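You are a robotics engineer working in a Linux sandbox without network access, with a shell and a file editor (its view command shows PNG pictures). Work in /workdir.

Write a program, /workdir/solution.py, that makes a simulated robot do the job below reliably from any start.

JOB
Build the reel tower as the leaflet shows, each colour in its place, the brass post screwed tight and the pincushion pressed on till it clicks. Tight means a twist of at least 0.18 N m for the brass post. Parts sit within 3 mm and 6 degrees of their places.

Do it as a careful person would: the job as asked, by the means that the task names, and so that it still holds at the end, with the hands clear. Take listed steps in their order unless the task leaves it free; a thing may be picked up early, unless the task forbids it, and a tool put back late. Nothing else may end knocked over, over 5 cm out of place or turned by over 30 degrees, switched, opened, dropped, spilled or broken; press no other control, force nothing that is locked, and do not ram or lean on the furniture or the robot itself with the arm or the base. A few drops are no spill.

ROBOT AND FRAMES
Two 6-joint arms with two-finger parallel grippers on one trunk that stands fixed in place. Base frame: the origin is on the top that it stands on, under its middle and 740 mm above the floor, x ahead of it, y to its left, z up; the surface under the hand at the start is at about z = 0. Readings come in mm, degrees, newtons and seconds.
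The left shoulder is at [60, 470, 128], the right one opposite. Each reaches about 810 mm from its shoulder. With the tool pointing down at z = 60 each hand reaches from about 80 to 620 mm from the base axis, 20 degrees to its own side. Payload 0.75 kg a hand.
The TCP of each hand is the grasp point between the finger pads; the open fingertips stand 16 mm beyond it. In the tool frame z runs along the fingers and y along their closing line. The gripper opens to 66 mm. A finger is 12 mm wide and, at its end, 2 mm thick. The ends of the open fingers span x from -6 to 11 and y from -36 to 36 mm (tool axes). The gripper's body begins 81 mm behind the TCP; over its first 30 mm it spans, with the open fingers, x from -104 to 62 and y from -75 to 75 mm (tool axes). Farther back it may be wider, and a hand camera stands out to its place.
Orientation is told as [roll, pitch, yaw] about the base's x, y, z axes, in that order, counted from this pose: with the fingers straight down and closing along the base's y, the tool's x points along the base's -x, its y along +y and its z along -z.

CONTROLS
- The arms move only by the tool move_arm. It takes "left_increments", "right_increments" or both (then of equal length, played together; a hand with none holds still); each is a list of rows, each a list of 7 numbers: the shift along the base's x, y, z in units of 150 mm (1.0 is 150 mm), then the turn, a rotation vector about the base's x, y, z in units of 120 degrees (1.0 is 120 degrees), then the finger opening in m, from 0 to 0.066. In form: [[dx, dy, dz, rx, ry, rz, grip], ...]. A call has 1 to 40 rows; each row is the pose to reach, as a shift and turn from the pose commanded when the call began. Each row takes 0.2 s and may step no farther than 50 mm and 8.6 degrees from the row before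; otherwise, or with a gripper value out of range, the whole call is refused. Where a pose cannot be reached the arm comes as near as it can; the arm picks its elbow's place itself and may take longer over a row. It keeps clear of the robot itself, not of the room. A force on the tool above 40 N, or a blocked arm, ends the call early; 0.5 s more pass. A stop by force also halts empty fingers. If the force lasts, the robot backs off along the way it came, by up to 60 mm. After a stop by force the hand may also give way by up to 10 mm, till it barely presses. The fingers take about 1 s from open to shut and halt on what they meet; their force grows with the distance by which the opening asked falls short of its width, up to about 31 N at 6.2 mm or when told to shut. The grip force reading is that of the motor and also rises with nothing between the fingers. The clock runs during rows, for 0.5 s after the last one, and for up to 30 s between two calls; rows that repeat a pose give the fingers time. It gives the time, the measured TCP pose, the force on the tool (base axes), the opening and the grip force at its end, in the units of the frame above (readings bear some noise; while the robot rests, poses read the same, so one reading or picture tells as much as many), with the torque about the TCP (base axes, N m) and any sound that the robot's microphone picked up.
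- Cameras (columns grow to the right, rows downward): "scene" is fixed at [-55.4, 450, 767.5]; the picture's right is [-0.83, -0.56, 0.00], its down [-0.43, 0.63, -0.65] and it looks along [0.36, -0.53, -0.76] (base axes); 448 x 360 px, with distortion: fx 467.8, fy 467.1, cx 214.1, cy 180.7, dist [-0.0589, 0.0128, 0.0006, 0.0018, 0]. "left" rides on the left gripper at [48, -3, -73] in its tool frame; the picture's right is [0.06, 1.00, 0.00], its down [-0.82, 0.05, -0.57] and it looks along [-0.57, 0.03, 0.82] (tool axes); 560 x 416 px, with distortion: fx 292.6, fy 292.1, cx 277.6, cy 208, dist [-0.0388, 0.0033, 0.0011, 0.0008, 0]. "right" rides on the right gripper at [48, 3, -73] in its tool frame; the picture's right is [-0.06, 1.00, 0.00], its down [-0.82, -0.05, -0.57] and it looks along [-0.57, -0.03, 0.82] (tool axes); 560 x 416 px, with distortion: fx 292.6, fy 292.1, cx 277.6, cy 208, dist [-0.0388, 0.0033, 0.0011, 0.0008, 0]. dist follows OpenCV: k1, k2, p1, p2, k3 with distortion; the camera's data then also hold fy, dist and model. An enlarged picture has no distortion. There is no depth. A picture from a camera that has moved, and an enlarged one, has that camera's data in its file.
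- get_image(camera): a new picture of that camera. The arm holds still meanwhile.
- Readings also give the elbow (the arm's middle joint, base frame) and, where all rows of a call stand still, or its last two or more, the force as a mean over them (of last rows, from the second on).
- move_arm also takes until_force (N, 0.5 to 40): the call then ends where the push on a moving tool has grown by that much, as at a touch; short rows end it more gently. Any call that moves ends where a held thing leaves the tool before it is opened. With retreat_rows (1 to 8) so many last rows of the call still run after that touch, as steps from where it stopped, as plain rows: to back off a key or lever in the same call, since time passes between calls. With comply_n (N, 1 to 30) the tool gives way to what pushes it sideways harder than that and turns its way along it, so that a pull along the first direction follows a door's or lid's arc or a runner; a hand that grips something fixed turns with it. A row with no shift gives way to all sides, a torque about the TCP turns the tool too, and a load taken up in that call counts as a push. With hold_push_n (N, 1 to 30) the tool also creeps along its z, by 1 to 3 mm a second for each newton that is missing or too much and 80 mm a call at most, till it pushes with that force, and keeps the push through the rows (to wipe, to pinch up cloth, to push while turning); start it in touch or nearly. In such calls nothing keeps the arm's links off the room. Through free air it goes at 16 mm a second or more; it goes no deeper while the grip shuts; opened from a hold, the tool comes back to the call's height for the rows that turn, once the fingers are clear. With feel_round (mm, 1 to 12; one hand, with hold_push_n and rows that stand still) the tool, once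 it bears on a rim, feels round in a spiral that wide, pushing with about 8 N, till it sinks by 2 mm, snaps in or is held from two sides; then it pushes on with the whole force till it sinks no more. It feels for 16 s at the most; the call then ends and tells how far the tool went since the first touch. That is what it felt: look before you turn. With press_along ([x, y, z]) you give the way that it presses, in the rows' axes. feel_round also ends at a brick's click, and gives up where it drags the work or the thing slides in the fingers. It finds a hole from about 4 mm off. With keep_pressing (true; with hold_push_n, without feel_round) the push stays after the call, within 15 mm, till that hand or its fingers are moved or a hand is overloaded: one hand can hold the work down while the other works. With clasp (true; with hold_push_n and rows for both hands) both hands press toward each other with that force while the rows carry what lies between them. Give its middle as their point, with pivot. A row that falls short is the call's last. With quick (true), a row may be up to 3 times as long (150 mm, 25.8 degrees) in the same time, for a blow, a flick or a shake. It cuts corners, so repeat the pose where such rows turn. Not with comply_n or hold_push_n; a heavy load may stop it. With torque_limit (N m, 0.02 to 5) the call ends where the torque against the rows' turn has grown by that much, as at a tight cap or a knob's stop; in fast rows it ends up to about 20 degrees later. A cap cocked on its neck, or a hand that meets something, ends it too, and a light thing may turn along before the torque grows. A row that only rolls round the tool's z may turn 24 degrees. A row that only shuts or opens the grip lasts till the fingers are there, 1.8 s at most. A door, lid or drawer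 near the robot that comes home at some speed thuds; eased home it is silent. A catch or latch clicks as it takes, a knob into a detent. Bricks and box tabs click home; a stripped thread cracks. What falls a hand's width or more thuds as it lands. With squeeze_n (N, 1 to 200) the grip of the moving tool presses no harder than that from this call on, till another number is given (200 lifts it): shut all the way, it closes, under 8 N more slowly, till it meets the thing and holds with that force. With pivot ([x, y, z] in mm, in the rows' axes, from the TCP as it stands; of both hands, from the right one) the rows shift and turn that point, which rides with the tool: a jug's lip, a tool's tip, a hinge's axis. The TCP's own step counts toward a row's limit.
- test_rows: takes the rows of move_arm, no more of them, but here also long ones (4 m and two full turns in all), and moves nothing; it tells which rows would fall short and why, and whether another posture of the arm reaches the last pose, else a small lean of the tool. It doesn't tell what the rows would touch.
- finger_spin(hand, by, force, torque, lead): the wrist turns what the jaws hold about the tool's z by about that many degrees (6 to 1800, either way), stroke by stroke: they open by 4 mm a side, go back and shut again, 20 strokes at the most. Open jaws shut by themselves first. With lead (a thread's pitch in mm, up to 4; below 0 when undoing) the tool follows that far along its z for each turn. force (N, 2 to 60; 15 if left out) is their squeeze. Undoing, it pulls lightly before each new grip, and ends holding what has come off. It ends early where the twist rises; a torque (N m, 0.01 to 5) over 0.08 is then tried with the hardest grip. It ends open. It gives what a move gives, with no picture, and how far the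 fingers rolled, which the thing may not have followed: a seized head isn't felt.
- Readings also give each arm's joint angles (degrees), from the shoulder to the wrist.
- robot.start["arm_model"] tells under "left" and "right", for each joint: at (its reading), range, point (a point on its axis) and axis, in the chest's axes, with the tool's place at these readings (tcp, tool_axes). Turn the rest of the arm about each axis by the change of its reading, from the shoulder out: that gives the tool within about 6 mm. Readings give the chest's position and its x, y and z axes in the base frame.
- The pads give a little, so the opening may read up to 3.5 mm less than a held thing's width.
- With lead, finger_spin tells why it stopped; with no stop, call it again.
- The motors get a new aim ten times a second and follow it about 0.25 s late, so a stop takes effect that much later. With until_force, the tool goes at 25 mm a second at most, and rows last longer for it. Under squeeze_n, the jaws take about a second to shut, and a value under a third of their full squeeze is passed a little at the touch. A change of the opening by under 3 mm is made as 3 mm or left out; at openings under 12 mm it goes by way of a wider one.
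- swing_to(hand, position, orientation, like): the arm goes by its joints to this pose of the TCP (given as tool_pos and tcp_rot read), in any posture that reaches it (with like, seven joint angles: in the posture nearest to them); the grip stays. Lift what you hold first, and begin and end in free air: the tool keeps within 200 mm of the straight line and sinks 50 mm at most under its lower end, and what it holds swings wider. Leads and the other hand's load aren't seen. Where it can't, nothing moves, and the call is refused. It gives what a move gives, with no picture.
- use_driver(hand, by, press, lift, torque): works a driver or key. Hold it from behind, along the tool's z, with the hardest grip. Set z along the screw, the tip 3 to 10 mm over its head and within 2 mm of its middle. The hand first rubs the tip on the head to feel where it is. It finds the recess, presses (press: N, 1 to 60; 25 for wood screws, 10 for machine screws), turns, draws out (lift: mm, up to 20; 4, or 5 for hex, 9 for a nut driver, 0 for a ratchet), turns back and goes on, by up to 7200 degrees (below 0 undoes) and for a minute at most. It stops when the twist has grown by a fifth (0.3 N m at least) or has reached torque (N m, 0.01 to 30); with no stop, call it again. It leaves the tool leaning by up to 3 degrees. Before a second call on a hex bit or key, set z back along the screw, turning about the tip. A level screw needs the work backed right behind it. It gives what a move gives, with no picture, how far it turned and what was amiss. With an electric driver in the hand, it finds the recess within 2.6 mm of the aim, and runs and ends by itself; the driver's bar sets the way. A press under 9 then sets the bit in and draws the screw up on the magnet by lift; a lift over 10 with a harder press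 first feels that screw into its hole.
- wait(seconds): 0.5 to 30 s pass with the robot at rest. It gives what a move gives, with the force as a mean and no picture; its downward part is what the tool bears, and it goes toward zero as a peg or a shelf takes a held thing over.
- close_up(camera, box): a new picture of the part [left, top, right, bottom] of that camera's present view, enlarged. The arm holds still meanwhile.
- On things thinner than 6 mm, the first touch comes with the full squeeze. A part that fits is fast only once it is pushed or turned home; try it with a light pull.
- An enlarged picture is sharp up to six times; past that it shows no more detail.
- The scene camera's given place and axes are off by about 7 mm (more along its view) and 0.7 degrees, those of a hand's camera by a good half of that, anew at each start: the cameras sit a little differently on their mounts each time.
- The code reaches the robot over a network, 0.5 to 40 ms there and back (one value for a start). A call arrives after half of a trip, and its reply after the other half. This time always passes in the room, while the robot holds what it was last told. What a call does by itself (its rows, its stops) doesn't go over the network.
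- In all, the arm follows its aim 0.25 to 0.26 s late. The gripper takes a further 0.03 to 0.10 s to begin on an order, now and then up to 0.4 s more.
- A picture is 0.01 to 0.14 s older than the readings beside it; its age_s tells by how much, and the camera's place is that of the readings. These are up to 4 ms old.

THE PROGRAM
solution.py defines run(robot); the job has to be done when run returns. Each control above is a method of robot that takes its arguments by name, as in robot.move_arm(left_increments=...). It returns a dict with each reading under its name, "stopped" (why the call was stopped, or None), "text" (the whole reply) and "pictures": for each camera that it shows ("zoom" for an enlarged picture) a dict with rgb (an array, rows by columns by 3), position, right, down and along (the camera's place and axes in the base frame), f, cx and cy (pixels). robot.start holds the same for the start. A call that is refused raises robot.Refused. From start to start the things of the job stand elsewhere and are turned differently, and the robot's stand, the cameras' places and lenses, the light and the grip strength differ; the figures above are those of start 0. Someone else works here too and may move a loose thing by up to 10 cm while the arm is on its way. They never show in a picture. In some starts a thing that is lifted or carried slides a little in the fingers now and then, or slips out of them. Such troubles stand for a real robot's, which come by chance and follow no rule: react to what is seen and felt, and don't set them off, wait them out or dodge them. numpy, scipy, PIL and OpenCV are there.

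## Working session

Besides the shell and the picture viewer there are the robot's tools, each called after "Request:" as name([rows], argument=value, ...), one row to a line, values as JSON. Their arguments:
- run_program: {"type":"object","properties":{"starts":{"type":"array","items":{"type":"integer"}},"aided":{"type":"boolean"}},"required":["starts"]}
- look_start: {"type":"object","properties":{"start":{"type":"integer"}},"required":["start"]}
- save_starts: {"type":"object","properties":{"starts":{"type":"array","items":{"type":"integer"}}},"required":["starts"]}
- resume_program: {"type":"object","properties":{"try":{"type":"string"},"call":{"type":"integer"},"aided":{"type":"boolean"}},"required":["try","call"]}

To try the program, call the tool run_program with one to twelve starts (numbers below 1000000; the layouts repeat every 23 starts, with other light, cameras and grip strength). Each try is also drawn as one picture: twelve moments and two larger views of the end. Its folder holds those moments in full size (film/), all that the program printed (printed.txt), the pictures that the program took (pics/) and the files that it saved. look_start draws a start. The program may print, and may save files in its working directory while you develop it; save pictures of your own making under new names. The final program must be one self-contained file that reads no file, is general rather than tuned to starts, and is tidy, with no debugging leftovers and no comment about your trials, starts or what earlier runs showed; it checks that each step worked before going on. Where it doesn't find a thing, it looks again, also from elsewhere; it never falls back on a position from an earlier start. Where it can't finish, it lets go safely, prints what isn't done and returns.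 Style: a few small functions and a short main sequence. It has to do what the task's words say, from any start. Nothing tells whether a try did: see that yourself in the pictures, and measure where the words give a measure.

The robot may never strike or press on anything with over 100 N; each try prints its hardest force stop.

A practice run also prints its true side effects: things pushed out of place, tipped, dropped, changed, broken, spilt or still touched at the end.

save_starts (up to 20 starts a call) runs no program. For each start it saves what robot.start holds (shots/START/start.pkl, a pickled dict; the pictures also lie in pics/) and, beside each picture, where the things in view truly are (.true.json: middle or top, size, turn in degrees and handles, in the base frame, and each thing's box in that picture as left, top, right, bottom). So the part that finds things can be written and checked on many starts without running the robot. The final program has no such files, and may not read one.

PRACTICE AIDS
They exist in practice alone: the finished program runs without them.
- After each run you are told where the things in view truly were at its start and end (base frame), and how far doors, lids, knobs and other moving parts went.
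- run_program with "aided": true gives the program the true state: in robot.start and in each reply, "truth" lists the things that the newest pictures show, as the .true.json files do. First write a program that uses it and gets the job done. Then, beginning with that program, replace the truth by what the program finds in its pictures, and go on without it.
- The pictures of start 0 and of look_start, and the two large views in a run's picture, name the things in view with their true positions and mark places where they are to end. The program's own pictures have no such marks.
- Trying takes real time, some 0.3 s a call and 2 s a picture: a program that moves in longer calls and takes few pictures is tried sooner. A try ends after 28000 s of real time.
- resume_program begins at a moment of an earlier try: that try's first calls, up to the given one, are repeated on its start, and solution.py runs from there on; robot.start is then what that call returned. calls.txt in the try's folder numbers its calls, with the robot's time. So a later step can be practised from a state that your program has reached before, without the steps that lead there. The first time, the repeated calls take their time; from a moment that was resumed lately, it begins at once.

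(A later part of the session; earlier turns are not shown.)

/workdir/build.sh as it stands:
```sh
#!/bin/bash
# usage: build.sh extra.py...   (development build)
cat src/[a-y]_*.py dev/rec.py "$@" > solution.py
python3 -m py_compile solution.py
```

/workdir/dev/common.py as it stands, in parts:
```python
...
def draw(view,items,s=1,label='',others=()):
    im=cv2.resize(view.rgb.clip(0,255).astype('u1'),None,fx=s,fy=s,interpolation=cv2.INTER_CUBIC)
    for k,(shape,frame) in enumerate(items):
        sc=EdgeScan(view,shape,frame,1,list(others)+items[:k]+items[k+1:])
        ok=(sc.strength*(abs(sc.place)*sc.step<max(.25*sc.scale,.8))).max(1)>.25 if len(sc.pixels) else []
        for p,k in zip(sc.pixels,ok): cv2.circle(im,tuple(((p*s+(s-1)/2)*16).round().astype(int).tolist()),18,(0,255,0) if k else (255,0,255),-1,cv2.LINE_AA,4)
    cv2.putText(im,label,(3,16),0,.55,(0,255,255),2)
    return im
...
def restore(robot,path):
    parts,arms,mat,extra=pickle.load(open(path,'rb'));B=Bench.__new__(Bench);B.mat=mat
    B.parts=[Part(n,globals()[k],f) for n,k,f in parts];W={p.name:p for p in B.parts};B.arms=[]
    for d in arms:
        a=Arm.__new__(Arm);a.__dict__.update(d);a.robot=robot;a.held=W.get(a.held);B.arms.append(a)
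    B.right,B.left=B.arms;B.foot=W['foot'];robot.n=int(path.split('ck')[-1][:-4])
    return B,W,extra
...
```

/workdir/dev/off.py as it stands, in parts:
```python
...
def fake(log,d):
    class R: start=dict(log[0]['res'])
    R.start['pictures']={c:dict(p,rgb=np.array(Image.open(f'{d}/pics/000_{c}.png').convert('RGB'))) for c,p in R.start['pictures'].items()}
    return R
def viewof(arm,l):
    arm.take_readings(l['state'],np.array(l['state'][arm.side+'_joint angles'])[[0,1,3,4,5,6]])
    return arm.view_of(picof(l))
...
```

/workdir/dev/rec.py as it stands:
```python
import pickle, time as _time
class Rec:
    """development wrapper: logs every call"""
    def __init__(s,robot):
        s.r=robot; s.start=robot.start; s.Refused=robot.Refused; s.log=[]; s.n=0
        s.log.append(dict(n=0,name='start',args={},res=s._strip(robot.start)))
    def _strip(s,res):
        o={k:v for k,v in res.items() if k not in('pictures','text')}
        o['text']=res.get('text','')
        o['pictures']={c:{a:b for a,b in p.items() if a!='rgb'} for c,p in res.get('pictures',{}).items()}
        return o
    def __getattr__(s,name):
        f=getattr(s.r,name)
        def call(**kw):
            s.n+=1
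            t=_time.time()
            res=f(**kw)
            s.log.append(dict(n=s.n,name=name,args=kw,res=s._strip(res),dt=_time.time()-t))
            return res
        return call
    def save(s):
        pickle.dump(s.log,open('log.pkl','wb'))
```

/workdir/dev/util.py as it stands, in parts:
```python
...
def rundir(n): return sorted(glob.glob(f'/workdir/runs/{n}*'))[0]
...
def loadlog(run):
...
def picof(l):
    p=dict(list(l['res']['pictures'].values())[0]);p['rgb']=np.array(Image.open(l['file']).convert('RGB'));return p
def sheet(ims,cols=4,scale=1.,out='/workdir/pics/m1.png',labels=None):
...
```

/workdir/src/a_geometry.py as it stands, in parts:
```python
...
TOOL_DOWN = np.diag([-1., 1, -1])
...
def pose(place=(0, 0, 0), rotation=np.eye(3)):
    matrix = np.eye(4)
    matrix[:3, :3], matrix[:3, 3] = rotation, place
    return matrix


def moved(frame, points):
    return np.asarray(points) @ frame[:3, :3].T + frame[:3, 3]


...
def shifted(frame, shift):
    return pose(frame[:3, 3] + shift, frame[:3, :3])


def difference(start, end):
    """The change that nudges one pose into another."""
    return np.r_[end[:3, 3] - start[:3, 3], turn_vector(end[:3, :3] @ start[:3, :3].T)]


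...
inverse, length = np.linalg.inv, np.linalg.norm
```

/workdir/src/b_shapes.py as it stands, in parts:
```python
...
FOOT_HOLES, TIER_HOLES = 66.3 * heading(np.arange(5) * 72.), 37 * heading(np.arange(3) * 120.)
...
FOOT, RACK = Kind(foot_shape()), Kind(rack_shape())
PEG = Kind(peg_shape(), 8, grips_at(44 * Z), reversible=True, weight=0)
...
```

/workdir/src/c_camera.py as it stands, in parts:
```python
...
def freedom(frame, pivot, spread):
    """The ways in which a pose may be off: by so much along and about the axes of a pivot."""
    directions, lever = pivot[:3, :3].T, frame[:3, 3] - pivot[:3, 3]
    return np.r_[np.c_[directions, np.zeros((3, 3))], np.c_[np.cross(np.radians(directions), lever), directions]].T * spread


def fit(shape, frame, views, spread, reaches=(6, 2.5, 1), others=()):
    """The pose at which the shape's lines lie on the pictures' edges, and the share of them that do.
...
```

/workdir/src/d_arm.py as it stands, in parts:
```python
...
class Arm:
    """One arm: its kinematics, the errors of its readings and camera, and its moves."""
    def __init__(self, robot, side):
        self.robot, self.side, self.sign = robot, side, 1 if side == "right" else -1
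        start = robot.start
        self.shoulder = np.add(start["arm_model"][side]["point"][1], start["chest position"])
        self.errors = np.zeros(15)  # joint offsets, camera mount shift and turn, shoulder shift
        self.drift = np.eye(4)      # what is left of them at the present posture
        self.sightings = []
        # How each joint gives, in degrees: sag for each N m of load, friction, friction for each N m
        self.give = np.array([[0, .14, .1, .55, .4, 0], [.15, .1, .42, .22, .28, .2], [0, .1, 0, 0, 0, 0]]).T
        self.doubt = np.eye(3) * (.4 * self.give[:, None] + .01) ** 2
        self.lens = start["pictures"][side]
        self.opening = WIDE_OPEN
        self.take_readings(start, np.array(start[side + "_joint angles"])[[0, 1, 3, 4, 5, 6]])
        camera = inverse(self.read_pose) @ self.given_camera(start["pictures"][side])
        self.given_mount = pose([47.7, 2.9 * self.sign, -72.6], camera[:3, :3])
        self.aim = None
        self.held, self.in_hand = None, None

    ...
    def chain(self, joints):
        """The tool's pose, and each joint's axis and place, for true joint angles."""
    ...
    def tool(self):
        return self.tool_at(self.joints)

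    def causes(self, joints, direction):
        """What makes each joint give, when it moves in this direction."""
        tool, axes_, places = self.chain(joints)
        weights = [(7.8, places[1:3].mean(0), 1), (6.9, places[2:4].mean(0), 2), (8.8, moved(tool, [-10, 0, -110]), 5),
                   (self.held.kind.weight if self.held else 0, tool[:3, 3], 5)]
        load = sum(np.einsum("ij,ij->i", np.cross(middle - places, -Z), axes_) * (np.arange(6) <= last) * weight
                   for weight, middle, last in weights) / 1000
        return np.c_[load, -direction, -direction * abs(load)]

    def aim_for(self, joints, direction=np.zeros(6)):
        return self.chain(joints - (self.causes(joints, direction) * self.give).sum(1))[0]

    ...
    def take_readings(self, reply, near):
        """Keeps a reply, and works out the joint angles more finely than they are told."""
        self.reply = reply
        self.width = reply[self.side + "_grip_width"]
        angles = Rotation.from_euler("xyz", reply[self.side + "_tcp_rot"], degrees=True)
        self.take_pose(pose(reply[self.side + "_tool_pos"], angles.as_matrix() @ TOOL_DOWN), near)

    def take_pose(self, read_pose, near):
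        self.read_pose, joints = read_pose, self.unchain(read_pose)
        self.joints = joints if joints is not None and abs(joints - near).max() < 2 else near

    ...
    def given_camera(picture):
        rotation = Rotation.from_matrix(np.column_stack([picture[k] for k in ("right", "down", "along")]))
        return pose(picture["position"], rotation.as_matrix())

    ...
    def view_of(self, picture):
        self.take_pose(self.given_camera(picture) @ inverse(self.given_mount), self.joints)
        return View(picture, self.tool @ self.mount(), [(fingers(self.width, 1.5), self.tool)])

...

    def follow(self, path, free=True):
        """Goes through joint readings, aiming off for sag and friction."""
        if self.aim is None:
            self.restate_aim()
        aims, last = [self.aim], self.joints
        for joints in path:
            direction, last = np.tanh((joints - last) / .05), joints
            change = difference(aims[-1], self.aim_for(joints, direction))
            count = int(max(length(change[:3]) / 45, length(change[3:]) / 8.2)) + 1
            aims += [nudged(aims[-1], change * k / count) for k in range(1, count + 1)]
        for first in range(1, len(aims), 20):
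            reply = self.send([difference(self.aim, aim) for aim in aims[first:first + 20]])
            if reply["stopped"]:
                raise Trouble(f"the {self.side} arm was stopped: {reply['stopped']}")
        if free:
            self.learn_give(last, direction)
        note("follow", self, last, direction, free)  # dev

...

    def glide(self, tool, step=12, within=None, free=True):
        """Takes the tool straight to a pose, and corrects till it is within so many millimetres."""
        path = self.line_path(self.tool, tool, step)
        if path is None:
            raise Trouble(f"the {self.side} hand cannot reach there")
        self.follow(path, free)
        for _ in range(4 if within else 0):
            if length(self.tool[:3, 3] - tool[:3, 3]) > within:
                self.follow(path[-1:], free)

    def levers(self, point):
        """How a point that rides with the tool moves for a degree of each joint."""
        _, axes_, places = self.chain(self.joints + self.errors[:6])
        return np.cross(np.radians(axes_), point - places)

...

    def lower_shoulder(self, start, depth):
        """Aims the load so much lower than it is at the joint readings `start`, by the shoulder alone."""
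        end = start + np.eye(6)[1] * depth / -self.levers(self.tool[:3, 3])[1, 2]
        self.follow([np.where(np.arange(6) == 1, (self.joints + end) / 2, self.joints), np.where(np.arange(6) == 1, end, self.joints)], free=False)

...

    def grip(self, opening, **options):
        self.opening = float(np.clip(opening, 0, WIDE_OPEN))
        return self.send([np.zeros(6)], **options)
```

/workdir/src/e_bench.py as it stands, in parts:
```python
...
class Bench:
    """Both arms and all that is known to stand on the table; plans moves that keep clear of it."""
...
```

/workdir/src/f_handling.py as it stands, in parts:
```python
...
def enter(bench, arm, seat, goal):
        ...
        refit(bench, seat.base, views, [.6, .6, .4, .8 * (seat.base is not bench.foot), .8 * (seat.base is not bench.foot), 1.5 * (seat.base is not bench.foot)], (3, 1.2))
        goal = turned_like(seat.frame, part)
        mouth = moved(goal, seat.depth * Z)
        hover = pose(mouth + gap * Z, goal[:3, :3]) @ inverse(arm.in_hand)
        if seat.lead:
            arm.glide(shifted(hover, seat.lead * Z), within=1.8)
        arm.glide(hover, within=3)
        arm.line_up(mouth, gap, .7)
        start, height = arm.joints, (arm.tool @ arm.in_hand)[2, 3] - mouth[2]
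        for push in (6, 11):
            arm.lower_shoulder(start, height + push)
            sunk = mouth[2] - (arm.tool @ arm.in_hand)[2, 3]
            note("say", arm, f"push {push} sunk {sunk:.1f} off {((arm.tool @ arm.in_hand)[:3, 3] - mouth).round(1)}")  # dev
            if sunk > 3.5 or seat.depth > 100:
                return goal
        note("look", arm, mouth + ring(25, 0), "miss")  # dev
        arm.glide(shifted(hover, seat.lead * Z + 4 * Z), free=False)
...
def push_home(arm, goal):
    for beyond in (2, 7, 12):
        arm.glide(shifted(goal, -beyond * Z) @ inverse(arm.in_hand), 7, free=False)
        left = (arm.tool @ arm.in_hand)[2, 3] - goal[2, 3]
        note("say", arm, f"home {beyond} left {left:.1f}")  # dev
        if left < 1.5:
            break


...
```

```bash
cd /workdir && cut -c1-150 runs/012*/dev.txt | sed -n '15,120p'
```

```text
checkpoint 60
== peg3 right 8.3 (34, array([ 70.,  58.,  33.,  14.,  56., -24.]), array([ 59.,  26.,  90., -22.,  89., 140.]))
   v1 peg3 0.99 [ 1.5  1.9 -1.9 -0.5 -0.1 -0. ]
   gripped # 71 t 156.7 F [2.3, 8.5, 1.4] w 6.5 30.7  
   v2 foot 1.00 [ 0.  -1.3 -1.7  0.   0.   0. ]
   v3 peg3 0.84 [ 1.1 -0.4  0.4  0.  -0.4  0.3]
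   v4 foot 1.00 [ 0.1 -0.4 -0.1  0.   0.   0. ]
    line [0.79 0.79] 1.5
    line [-0.4  -1.16] 3.9
    line [-0.1   0.05] 4.6
   push 6 sunk 6.3 off [-0.2 -0.9 -6.3] # 80 t 169.3 F [-1.6, 0.5, 2.2] w 6.5 30.7  
   home 2 left -0.3 # 81 t 170.2 F [-0.5, 2.8, 13.6] w 6.5 30.9  
   v5 peg3 0.98 [ 0.1 -0.6 -0.6  1.5  0.5  0. ]
checkpoint 86
== peg2 right 4.0 (24, array([ 70.,  51.,  44.,  11.,  62., -23.]), array([ 58.,  -5., 131.,   3.,  29.,  -3.]))
   v6 peg2 0.90 [ 0.6  2.2 -2.2  0.1 -0.1  0. ]
   gripped # 93 t 186.4 F [2.3, 5.0, -0.7] w 6.5 31.3  
   v7 foot 0.98 [-0.1  0.4 -1.4 -0.  -0.  -0. ]
   v8 peg2 1.00 [ 0.   0.4 -0.2 -0.9  1.   0. ]
   v9 foot 0.89 [-0.1  0.   0.3  0.   0.   0. ]
    line [-0.37  1.09] 3.1
    line [-0.73 -0.45] 3.9
    line [1.19 0.49] 2.7
    line [-0.57 -1.3 ] 4.0
    line [0.71 0.2 ] 3.2
    line [ 0.31 -0.01] 3.4
   push 6 sunk 1.5 off [ 0.1  0.5 -1.5] # 104 t 197.5 F [-3.5, -3.8, 9.6] w 6.5 31.4  
   push 11 sunk 2.5 off [ 2.1  4.  -2.5] # 105 t 198.4 F [-2.2, -3.7, 13.0] w 6.7 31.0  
   v 10
   v11 foot 0.95 [ 0.2  0.2  0.2 -0.  -0.  -0. ]
   v12 peg2 1.00 [-2.4 -4.5  1.3 -6.1  3.2  0. ]
   v13 foot 0.91 [-0.1  0.   0.1  0.   0.   0. ]
    line [0.67 0.43] 4.6
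    line [0.23 0.75] 3.9
    line [0.04 0.18] 4.4
   push 6 sunk 2.0 off [ 0.4  1.2 -2. ] # 114 t 204.2 F [0.3, -1.4, 6.0] w 6.5 30.8  
   push 11 sunk 8.1 off [ 0.1  0.9 -8.1] # 115 t 205.2 F [-0.5, 0.2, 1.9] w 6.5 31.3  
   home 2 left -0.9 # 116 t 206.1 F [-0.1, -1.3, 8.3] w 6.5 31.8  
   v14 peg2 0.99 [ 0.3  0.2 -1.2 -1.2  0.7  0. ]
checkpoint 121
== peg7 left 7.6 (34, array([  34.,   23.,   98.,   24.,   84., -143.]), array([ 66.,  47.,  53., -16.,  49.,  25.]))
   v15 peg7 0.94 [-4.8 -2.6 -2.9  0.5  0.  -0. ]
   gripped # 127 t 224.2 F [0.3, -0.3, 1.1] w 6.0 30.6  
   v16 foot 0.89 [ 1.9 -1.8 -0.4 -0.  -0.1  0. ]
   v17 peg7 0.91 [-1.7  3.6  1.5  6.8  1.8 -0.6]
   v18 foot 0.99 [0.2 0.  0.1 0.  0.  0. ]
    line [ 0.08 -0.65] 6.2
   push 6 sunk 1.5 off [ 0.   1.1 -1.5] # 134 t 235.0 F [-2.0, 6.4, 4.5] w 5.5 31.0  
   push 11 sunk 1.7 off [ 1.5  0.1 -1.7] # 135 t 235.9 F [-3.1, 6.6, 7.4] w 4.8 31.4  
   v 19
   v20 foot 0.97 [ 0.  -0.3  0.6 -0.   0.  -0. ]
   v21 peg7 0.94 [-2.5  0.8  0.2 -0.5  1.9 -0.2]
   v22 foot 0.98 [0. 0. 0. 0. 0. 0.]
    line [-0.05  0.9 ] 5.5
    line [1.74 0.95] 4.7
    line [-0.1   0.09] 4.8
   push 6 sunk 2.1 off [ 0.4 -0.3 -2.1] # 144 t 241.7 F [-1.6, 1.9, 5.4] w 4.6 31.0  
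   push 11 sunk 1.9 off [ 1.4 -1.  -1.9] # 145 t 242.7 F [-4.0, 7.7, 6.2] w 4.6 31.1  
   v 23
   v24 foot 1.00 [-0.1  0.1  0.1 -0.   0.1 -0. ]
   v25 peg7 0.90 [-1.4  1.   0.3  0.3  0.7 -0.1]
   v26 foot 1.00 [0. 0. 0. 0. 0. 0.]
    line [ 0.45 -0.3 ] 3.4
   push 6 sunk 1.6 off [-0.3  0.3 -1.6] # 152 t 246.6 F [-2.2, 5.3, 4.2] w 4.3 31.2  
   push 11 sunk 1.9 off [ 0.9 -0.7 -1.9] # 153 t 247.6 F [-3.3, 8.3, 6.4] w 4.3 30.9  
   v 27
   v28 foot 1.00 [-0.1 -0.1  0.  -0.   0.  -0. ]
   v29 peg7 0.90 [-1.4  1.2  0.5  0.2  0.7 -0.1]
   v30 foot 1.00 [ 0. -0.  0.  0.  0.  0.]
    line [-0.16 -0.47] 3.7
   push 6 sunk 1.3 off [-0.4 -0.2 -1.3] # 160 t 251.8 F [-2.5, 5.7, 4.2] w 4.3 30.9  
   push 11 sunk 1.6 off [ 0.7 -1.6 -1.6] # 161 t 252.7 F [-3.8, 8.7, 7.5] w 4.3 31.1  
   v 31
   v32 foot 1.00 [ 0.   0.3 -0.3  0.   0.  -0. ]
   v33 peg7 0.92 [-1.2  1.3  0.4  0.5  0.5 -0. ]
   v34 foot 1.00 [0.1 0.  0.1 0.  0.  0. ]
    line [1.19 0.2 ] 4.0
    line [-0.56 -1.82] 2.6
    line [-0.36 -0.8 ] 3.1
    line [-0.25 -0.72] 3.3
    line [-0.24 -0.63] 3.4
   push 6 sunk 0.8 off [ 0.9  0.3 -0.8] # 172 t 259.8 F [-3.2, 7.4, 5.9] w 4.3 30.9  
   push 11 sunk 0.8 off [ 2.1 -0.7 -0.8] # 173 t 260.8 F [-3.4, 6.3, 7.8] w 4.1 31.2  
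   v 35
   v36 foot 1.00 [ 0.1 -0.1  0.2 -0.   0.  -0. ]
   v37 peg7 0.90 [-1.3  1.   0.3  0.3  0.8 -0.1]
   v38 foot 1.00 [0. 0. 0. 0. 0. 0.]
    line [ 0.11 -0.92] 3.6
    line [0.96 1.19] 3.7
    line [ 0.41 -1.31] 2.7
    line [-0.4  -0.21] 3.6
   push 6 sunk 0.8 off [ 1.4  0.3 -0.8] # 183 t 267.1 F [-3.9, 8.6, 4.4] w 4.1 30.9  
   push 11 sunk 1.0 off [ 2.2 -0.9 -1. ] # 184 t 268.0 F [-3.3, 6.9, 7.9] w 4.1 30.8  
   v 39
   v40 foot 1.00 [-0.2 -0.4  0.  -0.   0.  -0. ]
   v41 peg7 0.81 [-1.4  1.6  0.4  1.   1.  -0. ]
   v42 foot 1.00 [ 0. -0.  0.  0.  0.  0.]
    line [ 0.44 -0.28] 2.8
   push 6 sunk 0.8 off [-0.1 -0.2 -0.8] # 191 t 272.3 F [-1.6, 2.5, 5.6] w 4.1 31.5  
   push 11 sunk 0.8 off [ 1.1 -1.7 -0.8] # 192 t 273.2 F [-3.7, 6.4, 6.4] w 3.8 30.9  
   v 43
```

```bash
cd /workdir && python3 -c "
import sys;sys.path.insert(0,'dev');from util import *
vs('012',[3,8,10,12,15,17,19,21,23,25,41,43])"
```

```text
(no output)
```

View /workdir/pics/m1.png

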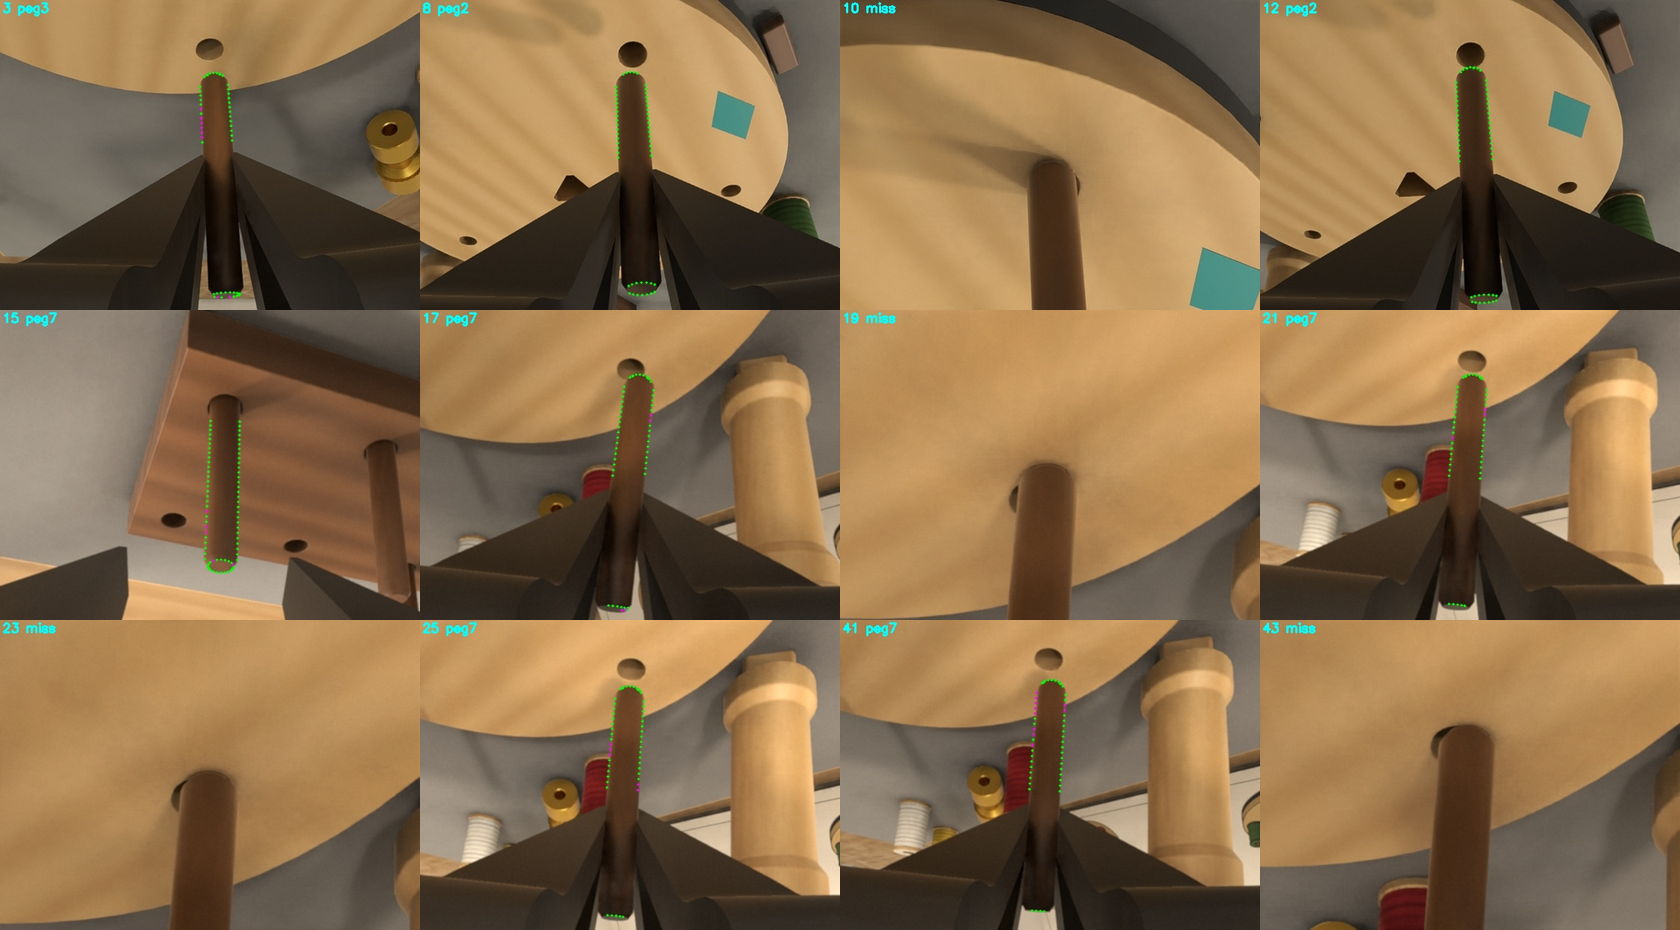

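```bash
cd /workdir && cat > dev/g4.py <<'EOF'
exec(open('dev/off.py').read());exec(open('dev/rec.py').read());exec(open('dev/common.py').read())
d=rundir('012');log=loadlog('012');R=fake(log,d);B,W,_=restore(R,d+'/ck121.pkl');arm=B.left;arm.drift=np.eye(4)
F=W['foot'].frame;P=pose(moved(F,FOOT_HOLES[0])+13*Z);H=None
for l in log[128:]:
    if 'file' not in l: continue
    v=viewof(arm,l)
    if H is not None: P=arm.tool@H
    P,s2=fit(PEG.shape,P,[v],freedom(P,arm.tool,[2.5,1.5,2.5,3,4,2]),(10,3,1.2)) if v.focal[0]<650 else (P,0)
    H=inverse(arm.tool)@P
    T,s=fit(FOOT.shape,F,[v],[2.5,2.5,.1,.05,.05,.05],(7,2.5,1),[(PEG.shape,P)])
    print(l['n'],round(v.focal[0]),'foot err in tool axes',(T[:3,3]-F[:3,3])@arm.tool[:3,:3],round(s,2),'tip',H[:3,3],round(s2,2),'q',arm.joints,np.array(l['state']['left_joint angles'])[[0,1,3,4,5,6]]-arm.joints)
EOF
python3 dev/g4.py
```

```text
131 293 foot err in tool axes [-1.83  0.12  1.3 ] 0.88 tip [29.89  2.69 40.06] 0.8 q [ 66.14  45.81  51.27 -15.7   52.13  24.06] [ 0.06  0.59 -1.17  0.    0.67 -0.06]
132 512 foot err in tool axes [-2.16  0.21  1.47] 1.0 tip [29.9   2.85 40.  ] 0.91 q [ 66.14  45.79  51.35 -15.71  52.07  24.07] [ 0.06  0.61 -1.25  0.01  0.73 -0.07]
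136 976 foot err in tool axes [-2.51  0.39  2.1 ] 0.83 tip [29.9   2.85 40.  ] 0 q [ 65.52  42.7   62.5  -18.62  37.58  29.06] [ 0.08  0.5  -0.9   0.02  0.42 -0.06]
139 293 foot err in tool axes [-2.56 -0.07  2.13] 0.86 tip [31.48  1.56 39.  ] 0.78 q [ 65.52  41.41  62.36 -17.76  38.77  28.36] [ 0.08  0.49 -0.76  0.06  0.33 -0.06]
140 494 foot err in tool axes [-2.64  0.04  2.21] 1.0 tip [31.56  1.51 38.71] 0.82 q [ 65.53  41.44  62.33 -17.76  38.77  28.37] [ 0.07  0.46 -0.73  0.06  0.33 -0.07]
146 951 foot err in tool axes [-2.58  0.35  2.26] 0.88 tip [31.56  1.51 38.71] 0 q [ 66.08  43.25  61.9  -21.49  37.57  30.  ] [ 0.12  0.55 -0.9   0.09  0.43 -0.1 ]
149 293 foot err in tool axes [-2.52 -0.04  2.14] 0.9 tip [32.82  1.07 36.13] 0.76 q [ 66.08  41.91  61.76 -20.29  38.91  29.29] [ 0.12  0.49 -0.86 -0.01  0.39 -0.09]
150 483 foot err in tool axes [-2.51  0.11  2.16] 1.0 tip [32.63  1.22 37.27] 0.86 q [ 66.08  41.93  61.72 -20.25  38.93  29.28] [ 0.12  0.47 -0.82 -0.05  0.37 -0.08]
154 936 foot err in tool axes [-2.87  0.24  2.57] 0.96 tip [32.63  1.22 37.27] 0 q [ 66.04  43.06  62.53 -22.04  36.59  30.34] [ 0.06  0.44 -0.63  0.04  0.31 -0.04]
157 293 foot err in tool axes [-2.53 -0.1   2.21] 0.87 tip [33.81  0.9  34.88] 0.78 q [ 66.06  41.68  62.33 -20.81  38.04  29.41] [ 0.14  0.52 -0.83  0.01  0.36 -0.11]
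158 475 foot err in tool axes [-2.62 -0.03  2.31] 1.0 tip [33.66  1.   35.6 ] 0.9 q [ 66.05  41.69  62.32 -20.8   38.04  29.4 ] [ 0.15  0.51 -0.82 -0.    0.36 -0.1 ]
162 921 foot err in tool axes [-2.74  0.21  2.52] 0.84 tip [33.66  1.   35.6 ] 0 q [ 66.23  43.2   62.64 -23.42  35.91  31.36] [ 0.07  0.5  -0.84  0.12  0.39 -0.26]
165 293 foot err in tool axes [-2.16  0.07  1.94] 0.9 tip [34.78  0.88 33.76] 0.77 q [ 66.19  41.84  62.35 -22.09  37.45  30.04] [ 0.11  0.56 -0.95  0.09  0.45 -0.14]
166 459 foot err in tool axes [-2.38  0.24  2.16] 1.0 tip [34.71  1.04 34.06] 0.81 q [ 66.18  41.86  62.35 -22.08  37.44  30.03] [ 0.12  0.54 -0.95  0.08  0.46 -0.13]
174 900 foot err in tool axes [-2.72  0.42  2.55] 0.92 tip [34.71  1.04 34.06] 0 q [ 66.21  43.09  63.22 -24.81  34.94  32.38] [ 0.09  0.51 -0.82  0.11  0.36 -0.18]
177 293 foot err in tool axes [-2.52  0.15  2.33] 0.87 tip [35.68  0.71 32.74] 0.79 q [ 66.03  41.77  63.1  -22.96  35.91  31.07] [ 0.07  0.53 -0.9   0.06  0.49 -0.17]
178 448 foot err in tool axes [-2.57  0.24  2.39] 1.0 tip [35.67  0.84 32.72] 0.83 q [ 66.03  41.77  63.11 -22.96  35.91  31.07] [ 0.07  0.53 -0.91  0.06  0.49 -0.17]
185 881 foot err in tool axes [-2.59  0.34  2.55] 0.93 tip [35.67  0.84 32.72] 0 q [ 66.21  43.01  64.04 -26.21  33.21  32.82] [ 0.09  0.39 -0.74  0.11  0.39 -0.02]
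188 293 foot err in tool axes [-2.65 -0.25  2.52] 0.87 tip [36.86  0.91 31.23] 0.78 q [ 66.24  41.87  63.34 -24.32  35.2   32.02] [ 0.06  0.43 -0.74  0.12  0.4  -0.22]
189 445 foot err in tool axes [-2.7  -0.14  2.59] 1.0 tip [36.87  0.99 31.02] 0.81 q [ 66.25  41.89  63.31 -24.31  35.22  32.04] [ 0.05  0.41 -0.71  0.11  0.38 -0.24]
193 867 foot err in tool axes [-2.67  0.35  2.71] 0.89 tip [36.87  0.99 31.02] 0 q [ 66.26  42.81  64.85 -27.27  31.74  34.79] [ 0.14  0.49 -0.85  0.17  0.46 -0.19]
```

```bash
cd /workdir && cat > dev/g4.py <<'EOF'
exec(open('dev/off.py').read());exec(open('dev/rec.py').read());exec(open('dev/common.py').read())
d=rundir('012');log=loadlog('012');R=fake(log,d);B,W,_=restore(R,d+'/ck121.pkl');arm=B.left;arm.drift=np.eye(4)
F=W['foot'].frame;P=pose(moved(F,FOOT_HOLES[0])+13*Z);H=None;ims=[]
for l in log[128:]:
    if 'file' not in l: continue
    v=viewof(arm,l)
    if H is not None: P=arm.tool@H
    if 300<v.focal[0]<650:
        P,s2=fit(PEG.shape,P,[v],freedom(P,arm.tool,[2.5,1.5,2.5,3,4,2]),(10,3,1.2));H=inverse(arm.tool)@P
        T,s=fit(FOOT.shape,F,[v],[2.5,2.5,.1,.05,.05,.05],(7,2.5,1),[(PEG.shape,P)])
        if l['n'] in(150,189): ims.append(draw(v,[(PEG.shape,P),(FOOT.shape,T)],3)[:700,500:1200])
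    elif v.focal[0]>650:
        print(l['n'],(P[:3,3]-moved(T,FOOT_HOLES[0])),arm.tool[:3,1])
        if l['n'] in(154,193): ims.append(draw(v,[(PEG.shape,P),(FOOT.shape,T)],3)[300:1000,500:1200])
sheet(ims,4,.6)
EOF
python3 dev/g4.py
```

```text
136 [ 1.78  1.85 -1.6 ] [ 0.71  0.7  -0.06]
146 [ 1.14  0.91 -1.51] [ 0.72  0.7  -0.02]
154 [ 0.76  1.23 -1.26] [ 0.72  0.69 -0.02]
162 [ 0.51  0.73 -0.87] [ 0.72  0.69 -0.02]
174 [ 1.81  1.43 -0.54] [ 0.72  0.69 -0.01]
185 [ 2.27  0.84 -0.77] [ 0.73  0.68 -0.  ]
193 [ 0.87  0.69 -0.37] [ 0.73  0.69 -0.02]
```

View /workdir/pics/m1.png

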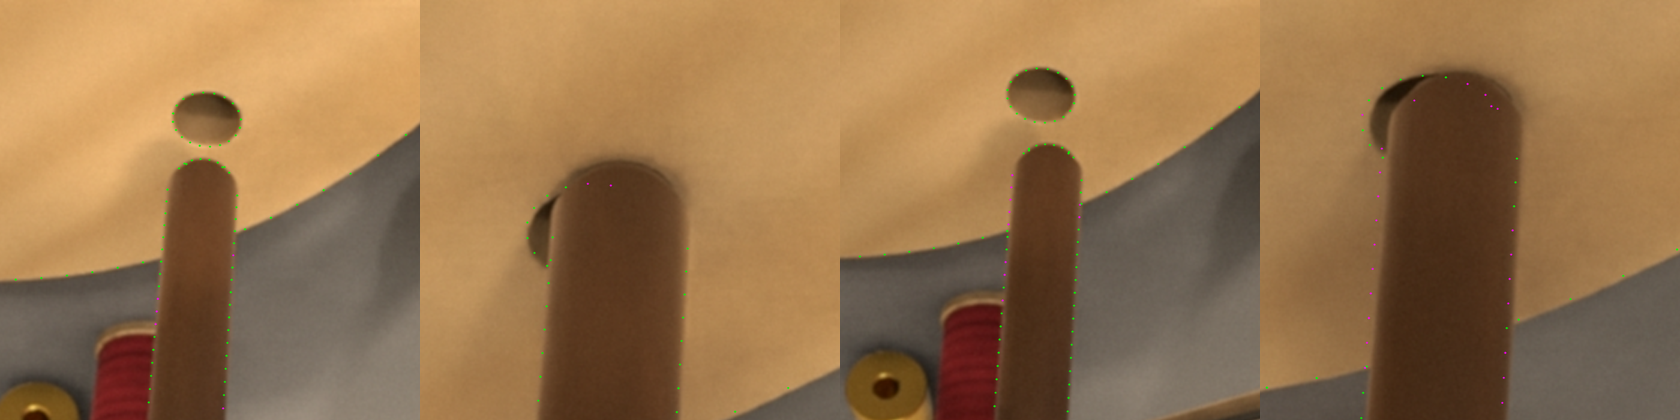

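```bash
cd /workdir && cat > dev/g4.py <<'EOF'
exec(open('dev/off.py').read());exec(open('dev/rec.py').read());exec(open('dev/common.py').read())
d=rundir('012');log=loadlog('012');R=fake(log,d);B=Bench(R);arms={a.side:a for a in B.arms}
for l in log[1:]:
    if 'file' not in l or log[l['n']-1]['name'] in('get_image','close_up') and l['n']>100: continue
    arm=arms[l['args']['camera']];near=np.array(l['state'][arm.side+'_joint angles'])[[0,1,3,4,5,6]]
    arm.take_readings(l['state'],near);a=arm.read_pose;qa=arm.joints
    arm.view_of(picof(l));print(l['n'],arm.side,difference(a,arm.read_pose),'reading-ik',near-qa)
print(R.start['arm_model']['left'])
EOF
python3 dev/g4.py
```

```text
8 right [-0.02 -0.72 -0.39 -0.08 -0.04  0.03] reading-ik [ 0.12  0.17 -0.09 -0.09 -0.09  0.02]
11 right [-0.09 -0.76 -0.71 -0.02 -0.05 -0.05] reading-ik [ 0.08  0.23 -0.1   0.68 -0.24 -0.68]
18 right [-0.23 -0.52 -0.22 -0.09  0.02  0.14] reading-ik [ 0.01  0.16 -0.1  -0.02 -0.09 -0.08]
24 right [ 0.13 -0.92 -0.77 -0.01 -0.1  -0.05] reading-ik [ 0.05  0.06  0.01  0.08 -0.13 -0.02]
29 right [-0.43 -0.73 -0.21  0.   -0.02  0.15] reading-ik [-0.03  0.04  0.01  0.01 -0.17  0.01]
33 right [ 0.13 -0.92 -0.32 -0.05 -0.01 -0.02] reading-ik [-0.    0.09 -0.14  0.03 -0.03  0.03]
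37 right [ 0.08 -0.34 -0.16 -0.01 -0.05  0.02] reading-ik [-0.01  0.12 -0.12 -0.1  -0.03 -0.02]
42 left [ 0.22  2.01 -0.11 -0.07 -0.05 -0.  ] reading-ik [ 0.01  0.07 -0.12  0.08 -0.03 -0.19]
48 left [-0.03  2.17 -0.7   0.05  0.04 -0.06] reading-ik [-0.09  0.02 -0.06 -0.06 -0.01 -0.02]
53 left [ 0.74  1.97 -0.15 -0.02  0.01  0.04] reading-ik [-0.04  0.05 -0.03  0.11 -0.03 -0.18]
55 left [ 0.42  1.82  0.34 -0.05 -0.06  0.02] reading-ik [-0.03  0.06 -0.08  0.25 -0.   -0.3 ]
60 left [ 0.08  1.72 -0.16 -0.   -0.08  0.04] reading-ik [-0.05  0.13 -0.1  -0.14  0.09  0.02]
65 right [ 0.68 -0.9  -0.08  0.03 -0.05 -0.05] reading-ik [ 0.02  0.19 -0.36 -0.09  0.08  0.11]
75 right [ 0.28 -0.19 -0.66 -0.05 -0.01  0.03] reading-ik [-0.07  0.12 -0.19  0.06  0.03 -0.06]
76 right [ 0.28 -0.19 -0.87 -0.05 -0.01  0.03] reading-ik [-0.07  0.12 -0.19  0.06  0.03 -0.06]
86 right [-0.08 -0.13 -0.14 -0.1  -0.01  0.04] reading-ik [ 0.05  0.19 -0.13  0.05 -0.07 -0.08]
89 right [ 0.15 -0.42 -0.19  0.05 -0.08  0.03] reading-ik [ 0.05  0.2  -0.35 -0.03  0.14  0.01]
96 right [ 0.1  -0.91 -0.82 -0.07 -0.02 -0.05] reading-ik [-0.02  0.12 -0.09 -0.08  0.02  0.02]
97 right [ 0.14 -0.96 -0.96 -0.11 -0.03 -0.08] reading-ik [-0.02  0.12 -0.09 -0.08  0.02  0.02]
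106 right [-0.05 -0.4  -0.24 -0.02 -0.06  0.02] reading-ik [ 0.05  0.22 -0.14 -0.09  0.06  0.05]
109 right [-0.18 -0.49 -0.2  -0.02 -0.03  0.08] reading-ik [ 0.05  0.09 -0.11 -0.08  0.02  0.01]
121 right [-0.27 -0.97 -0.2  -0.03 -0.07 -0.01] reading-ik [ 0.08  0.15 -0.13 -0.2  -0.02  0.23]
125 left [ 0.54  1.63 -0.04  0.05 -0.   -0.05] reading-ik [-0.03  0.04 -0.04 -0.02 -0.08 -0.13]
131 left [ 0.31  1.85 -0.69 -0.01  0.04 -0.02] reading-ik [-0.06  0.15 -0.23  0.02  0.15 -0.07]
136 left [ 0.31  1.75  0.2  -0.07  0.01 -0.07] reading-ik [-0.05  0.1  -0.19  0.1  -0.   -0.18]
139 left [ 0.76  1.87 -0.22 -0.02  0.01 -0.01] reading-ik [-0.09  0.17 -0.11  0.12 -0.04 -0.16]
146 left [ 0.17  1.62 -0.05 -0.04 -0.02  0.04] reading-ik [ 0.05  0.21 -0.23 -0.05  0.07  0.08]
149 left [ 0.19  1.82 -0.06 -0.08  0.04  0.02] reading-ik [ 0.01  0.09 -0.09 -0.02 -0.05 -0.  ]
154 left [ 0.33  1.65  0.21 -0.04  0.01 -0.03] reading-ik [-0.06  0.09  0.    0.05 -0.04 -0.07]
157 left [ 0.48  1.78 -0.1  -0.04  0.03 -0.01] reading-ik [ 0.    0.17 -0.17  0.04 -0.02 -0.15]
162 left [ 0.28  1.97  0.26 -0.02  0.05  0.01] reading-ik [-0.05  0.09 -0.14  0.13  0.07 -0.24]
165 left [ 0.35  2.04 -0.2  -0.04  0.01 -0.03] reading-ik [-0.03  0.14 -0.14  0.05 -0.01 -0.13]
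174 left [ 0.07  1.94  0.06 -0.    0.05 -0.03] reading-ik [-0.02  0.1  -0.09  0.12  0.02 -0.17]
177 left [ 0.45  1.85  0.07 -0.    0.04  0.  ] reading-ik [-0.06  0.18 -0.29  0.11  0.2  -0.22]
185 left [ 0.51  1.45 -0.21  0.02 -0.01 -0.1 ] reading-ik [-0.04  0.14 -0.23  0.16  0.08 -0.18]
188 left [ 0.26  1.71  0.12 -0.1   0.04 -0.03] reading-ik [-0.07  0.04 -0.02  0.13 -0.05 -0.2 ]
193 left [ 0.15  2.07  0.07 -0.02  0.04  0.01] reading-ik [ 0.03  0.07 -0.09  0.08  0.09 -0.08]
{'at': [37.83, -3.93, 0.0, 86.0, -0.02, 98.76, 37.75], 'range': [[-175.0, 175.0], [-104.0, 70.0], [0.0, 0.0], [2.0, 178.0], [-175.0, 175.0], [-105.0, 126.0], [-175.0, 175.0]], 'point': [[60.0, 470.0, -48.0], [60.0, 470.0, 0.0], [60.0, 470.0, 0.0], [90.7, 446.2, 303.4], [247.1, 324.7, 331.0], [325.4, 263.9, 344.8], [324.2, 264.9, 240.0]], 'axis': [[0.0, 0.0, -1.0], [0.6134, 0.7898, 0.0], [0.0, 0.0, 0.0], [0.6134, 0.7898, 0.0], [-0.7823, 0.6075, -0.1378], [0.6133, 0.7898, 0.0004], [0.0113, -0.0093, 0.9999]], 'slides': [False, False, False, False, False, False, False], 'tcp': [323.2, 265.8, 145.0], 'tool_axes': [[-0.9999, 0.0005, 0.0105], [0.0006, 1.0, 0.0093], [-0.0105, 0.0093, -0.9999]]}
```

```bash
cd /workdir && cat > dev/sub.py <<'EOF'
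def sub(f,a,b,n=1):
    f='/workdir/'+f;s=open(f).read();assert a in s,(f,a);open(f,'w').write(s.replace(a,b) if n==0 else s.replace(a,b,n))
def between(f,a,b,new):
    f='/workdir/'+f;s=open(f).read();i=s.index(a);j=s.index(b,i) if b else len(s);open(f,'w').write(s[:i]+new+s[j:])
EOF
python3 - <<'EOF'
exec(open('dev/sub.py').read())
f='src/d_arm.py'
sub(f,'''        self.take_pose(pose(reply[self.side + "_tool_pos"], angles.as_matrix() @ TOOL_DOWN), near)
''','''        self.take_pose(pose(reply[self.side + "_tool_pos"], angles.as_matrix() @ TOOL_DOWN), near)
''')
sub(f,'''        self.take_pose(self.given_camera(picture) @ inverse(self.given_mount), self.joints)
''','''        """A picture tells the tool's pose more finely than a reply does, but for a steady offset."""
        told = self.given_camera(picture) @ inverse(self.given_mount)
        self.offsets.append(told[:3, 3] - self.reply[self.side + "_tool_pos"])
        self.take_pose(shifted(told, -np.median(self.offsets, 0)), self.joints)
''')
sub(f,"        self.aim = None\n        self.held","        self.offsets = [camera[:3, 3] @ self.read_pose[:3, :3].T - self.read_pose[:3, :3] @ self.given_mount[:3, 3]]\n        self.aim = None\n        self.held")
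sub(f,"self.offsets = [camera[:3, 3] @ self.read_pose[:3, :3].T - self.read_pose[:3, :3] @ self.given_mount[:3, 3]]","self.offsets = [self.read_pose[:3, :3] @ (camera - self.given_mount)[:3, 3]]")
sub(f,'''def causes(self, joints, direction):
        """What makes each joint give, when it moves in this direction."""''','''def causes(self, joints, direction, push=0):
        """What makes each joint give, when it moves in this direction and the tool pushes down so hard."""''')
sub(f,"(self.held.kind.weight if self.held else 0, tool[:3, 3], 5)]","((self.held.kind.weight if self.held else 0) - push, moved(tool, 10 * Z), 5)]")
sub(f,'''direction=np.zeros(6)):
        return self.chain(joints - (self.causes(joints, direction) * self.give).sum(1))[0]''','''direction=np.zeros(6), push=0):
        return self.chain(joints - (self.causes(joints, direction, push) * self.give).sum(1))[0]''')
sub(f,'''def follow(self, path, free=True):
        """Goes through joint readings, aiming off for sag and friction."""''','''def follow(self, path, push=None):
        """Goes through joint readings, aiming off for sag and friction; `push` (N) is for moves that touch."""''')
sub(f,"self.aim_for(joints, direction))","self.aim_for(joints, direction, push or 0))")
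sub(f,"        if free:\n","        if push is None:\n")
sub(f,"last, direction, free)  # dev","last, direction, push)  # dev")
sub(f,"within=None, free=True)","within=None, push=None)")
sub(f,"self.follow(path, free)","self.follow(path, push)")
sub(f,"self.follow(path[-1:], free)","self.follow(path[-1:], push)")
between(f,"    def lower_shoulder","    def grip(",'''    def lower_shoulder(self, depth, push):
        """Lowers the tool by the shoulder alone."""
        change = np.eye(6)[1] * depth / -self.levers(self.tool[:3, 3])[1, 2]
        self.follow([self.joints + change * k / 3 for k in (1, 2, 3)], push)

    def relax(self):
        self.follow([self.joints], push=0)

''')
f='src/f_handling.py'
sub(f,"free=False","push=0",0)
between(f,"        start, height = arm.joints","            sunk =",'''        for depth, push in ((arm.tool @ arm.in_hand)[2, 3] - mouth[2] + 5, 0), (2, 8):
            arm.lower_shoulder(depth, push)
''')
sub(f,'''    for beyond in (2, 7, 12):
        arm.glide(shifted(goal, -beyond * Z) @ inverse(arm.in_hand), 7, push=0)''','''    for push in (0, 5, 10):
        arm.glide(shifted(goal, -Z) @ inverse(arm.in_hand), 7, push=push)''')
sub(f,"home {beyond}","home {push}")
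EOF
./build.sh dev/common.py dev/exp5.py
```

```text
(no output)
```

Request:
run_program(starts=[0])

```text
start 0: the program ran to its end; ended at 454 s after 316 calls; force stops 0; side effects: none; picture: runs/013_start0/film.png
truly, at the start (base frame, mm): reel peg middle [255.0, 200.0, 40.0], turned -90.0 degrees; silk reel middle [428.0, -194.0, 31.0], turned -130.0 degrees; reel peg middle [255.0, 152.0, 40.0], turned -90.0 degrees; silk reel middle [136.0, -147.0, 13.0], turned -88.0 degrees; reel peg middle [255.0, 104.0, 40.0], turned -90.0 degrees; silk reel middle [483.0, -383.0, 31.0], turned 60.0 degrees; reel peg middle [255.0, 56.0, 40.0], turned -90.0 degrees; silk reel middle [189.0, 34.0, 31.0], turned 8.0 degrees; reel peg middle [310.0, 200.0, 40.0], turned -90.0 degrees; silk reel middle [190.0, -312.0, 31.0], turned -91.0 degrees; reel peg middle [310.0, 152.0, 40.0], turned -90.0 degrees; silk reel middle [356.0, -478.0, 31.0], turned 115.0 degrees; reel peg middle [310.0, 104.0, 40.0], turned -90.0 degrees; silk reel middle [253.0, -505.0, 31.0], turned -154.0 degrees; reel peg middle [310.0, 56.0, 40.0], turned -90.0 degrees; silk reel middle [427.0, -338.0, 31.0], turned -175.0 degrees
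truly, at the end (base frame, mm): reel peg middle [321.0, -183.0, 50.0], turned 97.0 degrees; silk reel middle [247.0, -80.0, 55.0], turned -130.0 degrees; reel peg middle [246.0, -159.0, 50.0], turned -114.0 degrees; silk reel middle [321.0, -57.0, 55.0], turned 30.0 degrees; reel peg middle [321.0, -56.0, 50.0], turned -88.0 degrees; silk reel middle [367.0, -119.0, 55.0], turned 76.0 degrees; reel peg middle [255.0, 56.0, 40.0], turned -90.0 degrees; silk reel middle [321.0, -183.0, 55.0], turned -35.0 degrees; reel peg middle [367.0, -120.0, 50.0], turned 29.0 degrees; silk reel middle [246.0, -158.0, 55.0], turned -76.0 degrees; silk reel middle [356.0, -478.0, 31.0], turned 115.0 degrees; reel peg middle [310.0, 104.0, 40.0], turned -90.0 degrees; silk reel middle [253.0, -505.0, 31.0], turned -154.0 degrees; reel peg middle [310.0, 56.0, 40.0], turned -90.0 degrees; silk reel middle [427.0, -338.0, 31.0], turned -175.0 degrees; tower column middle [300.0, -120.0, 78.0], turned 30.0 degrees
```

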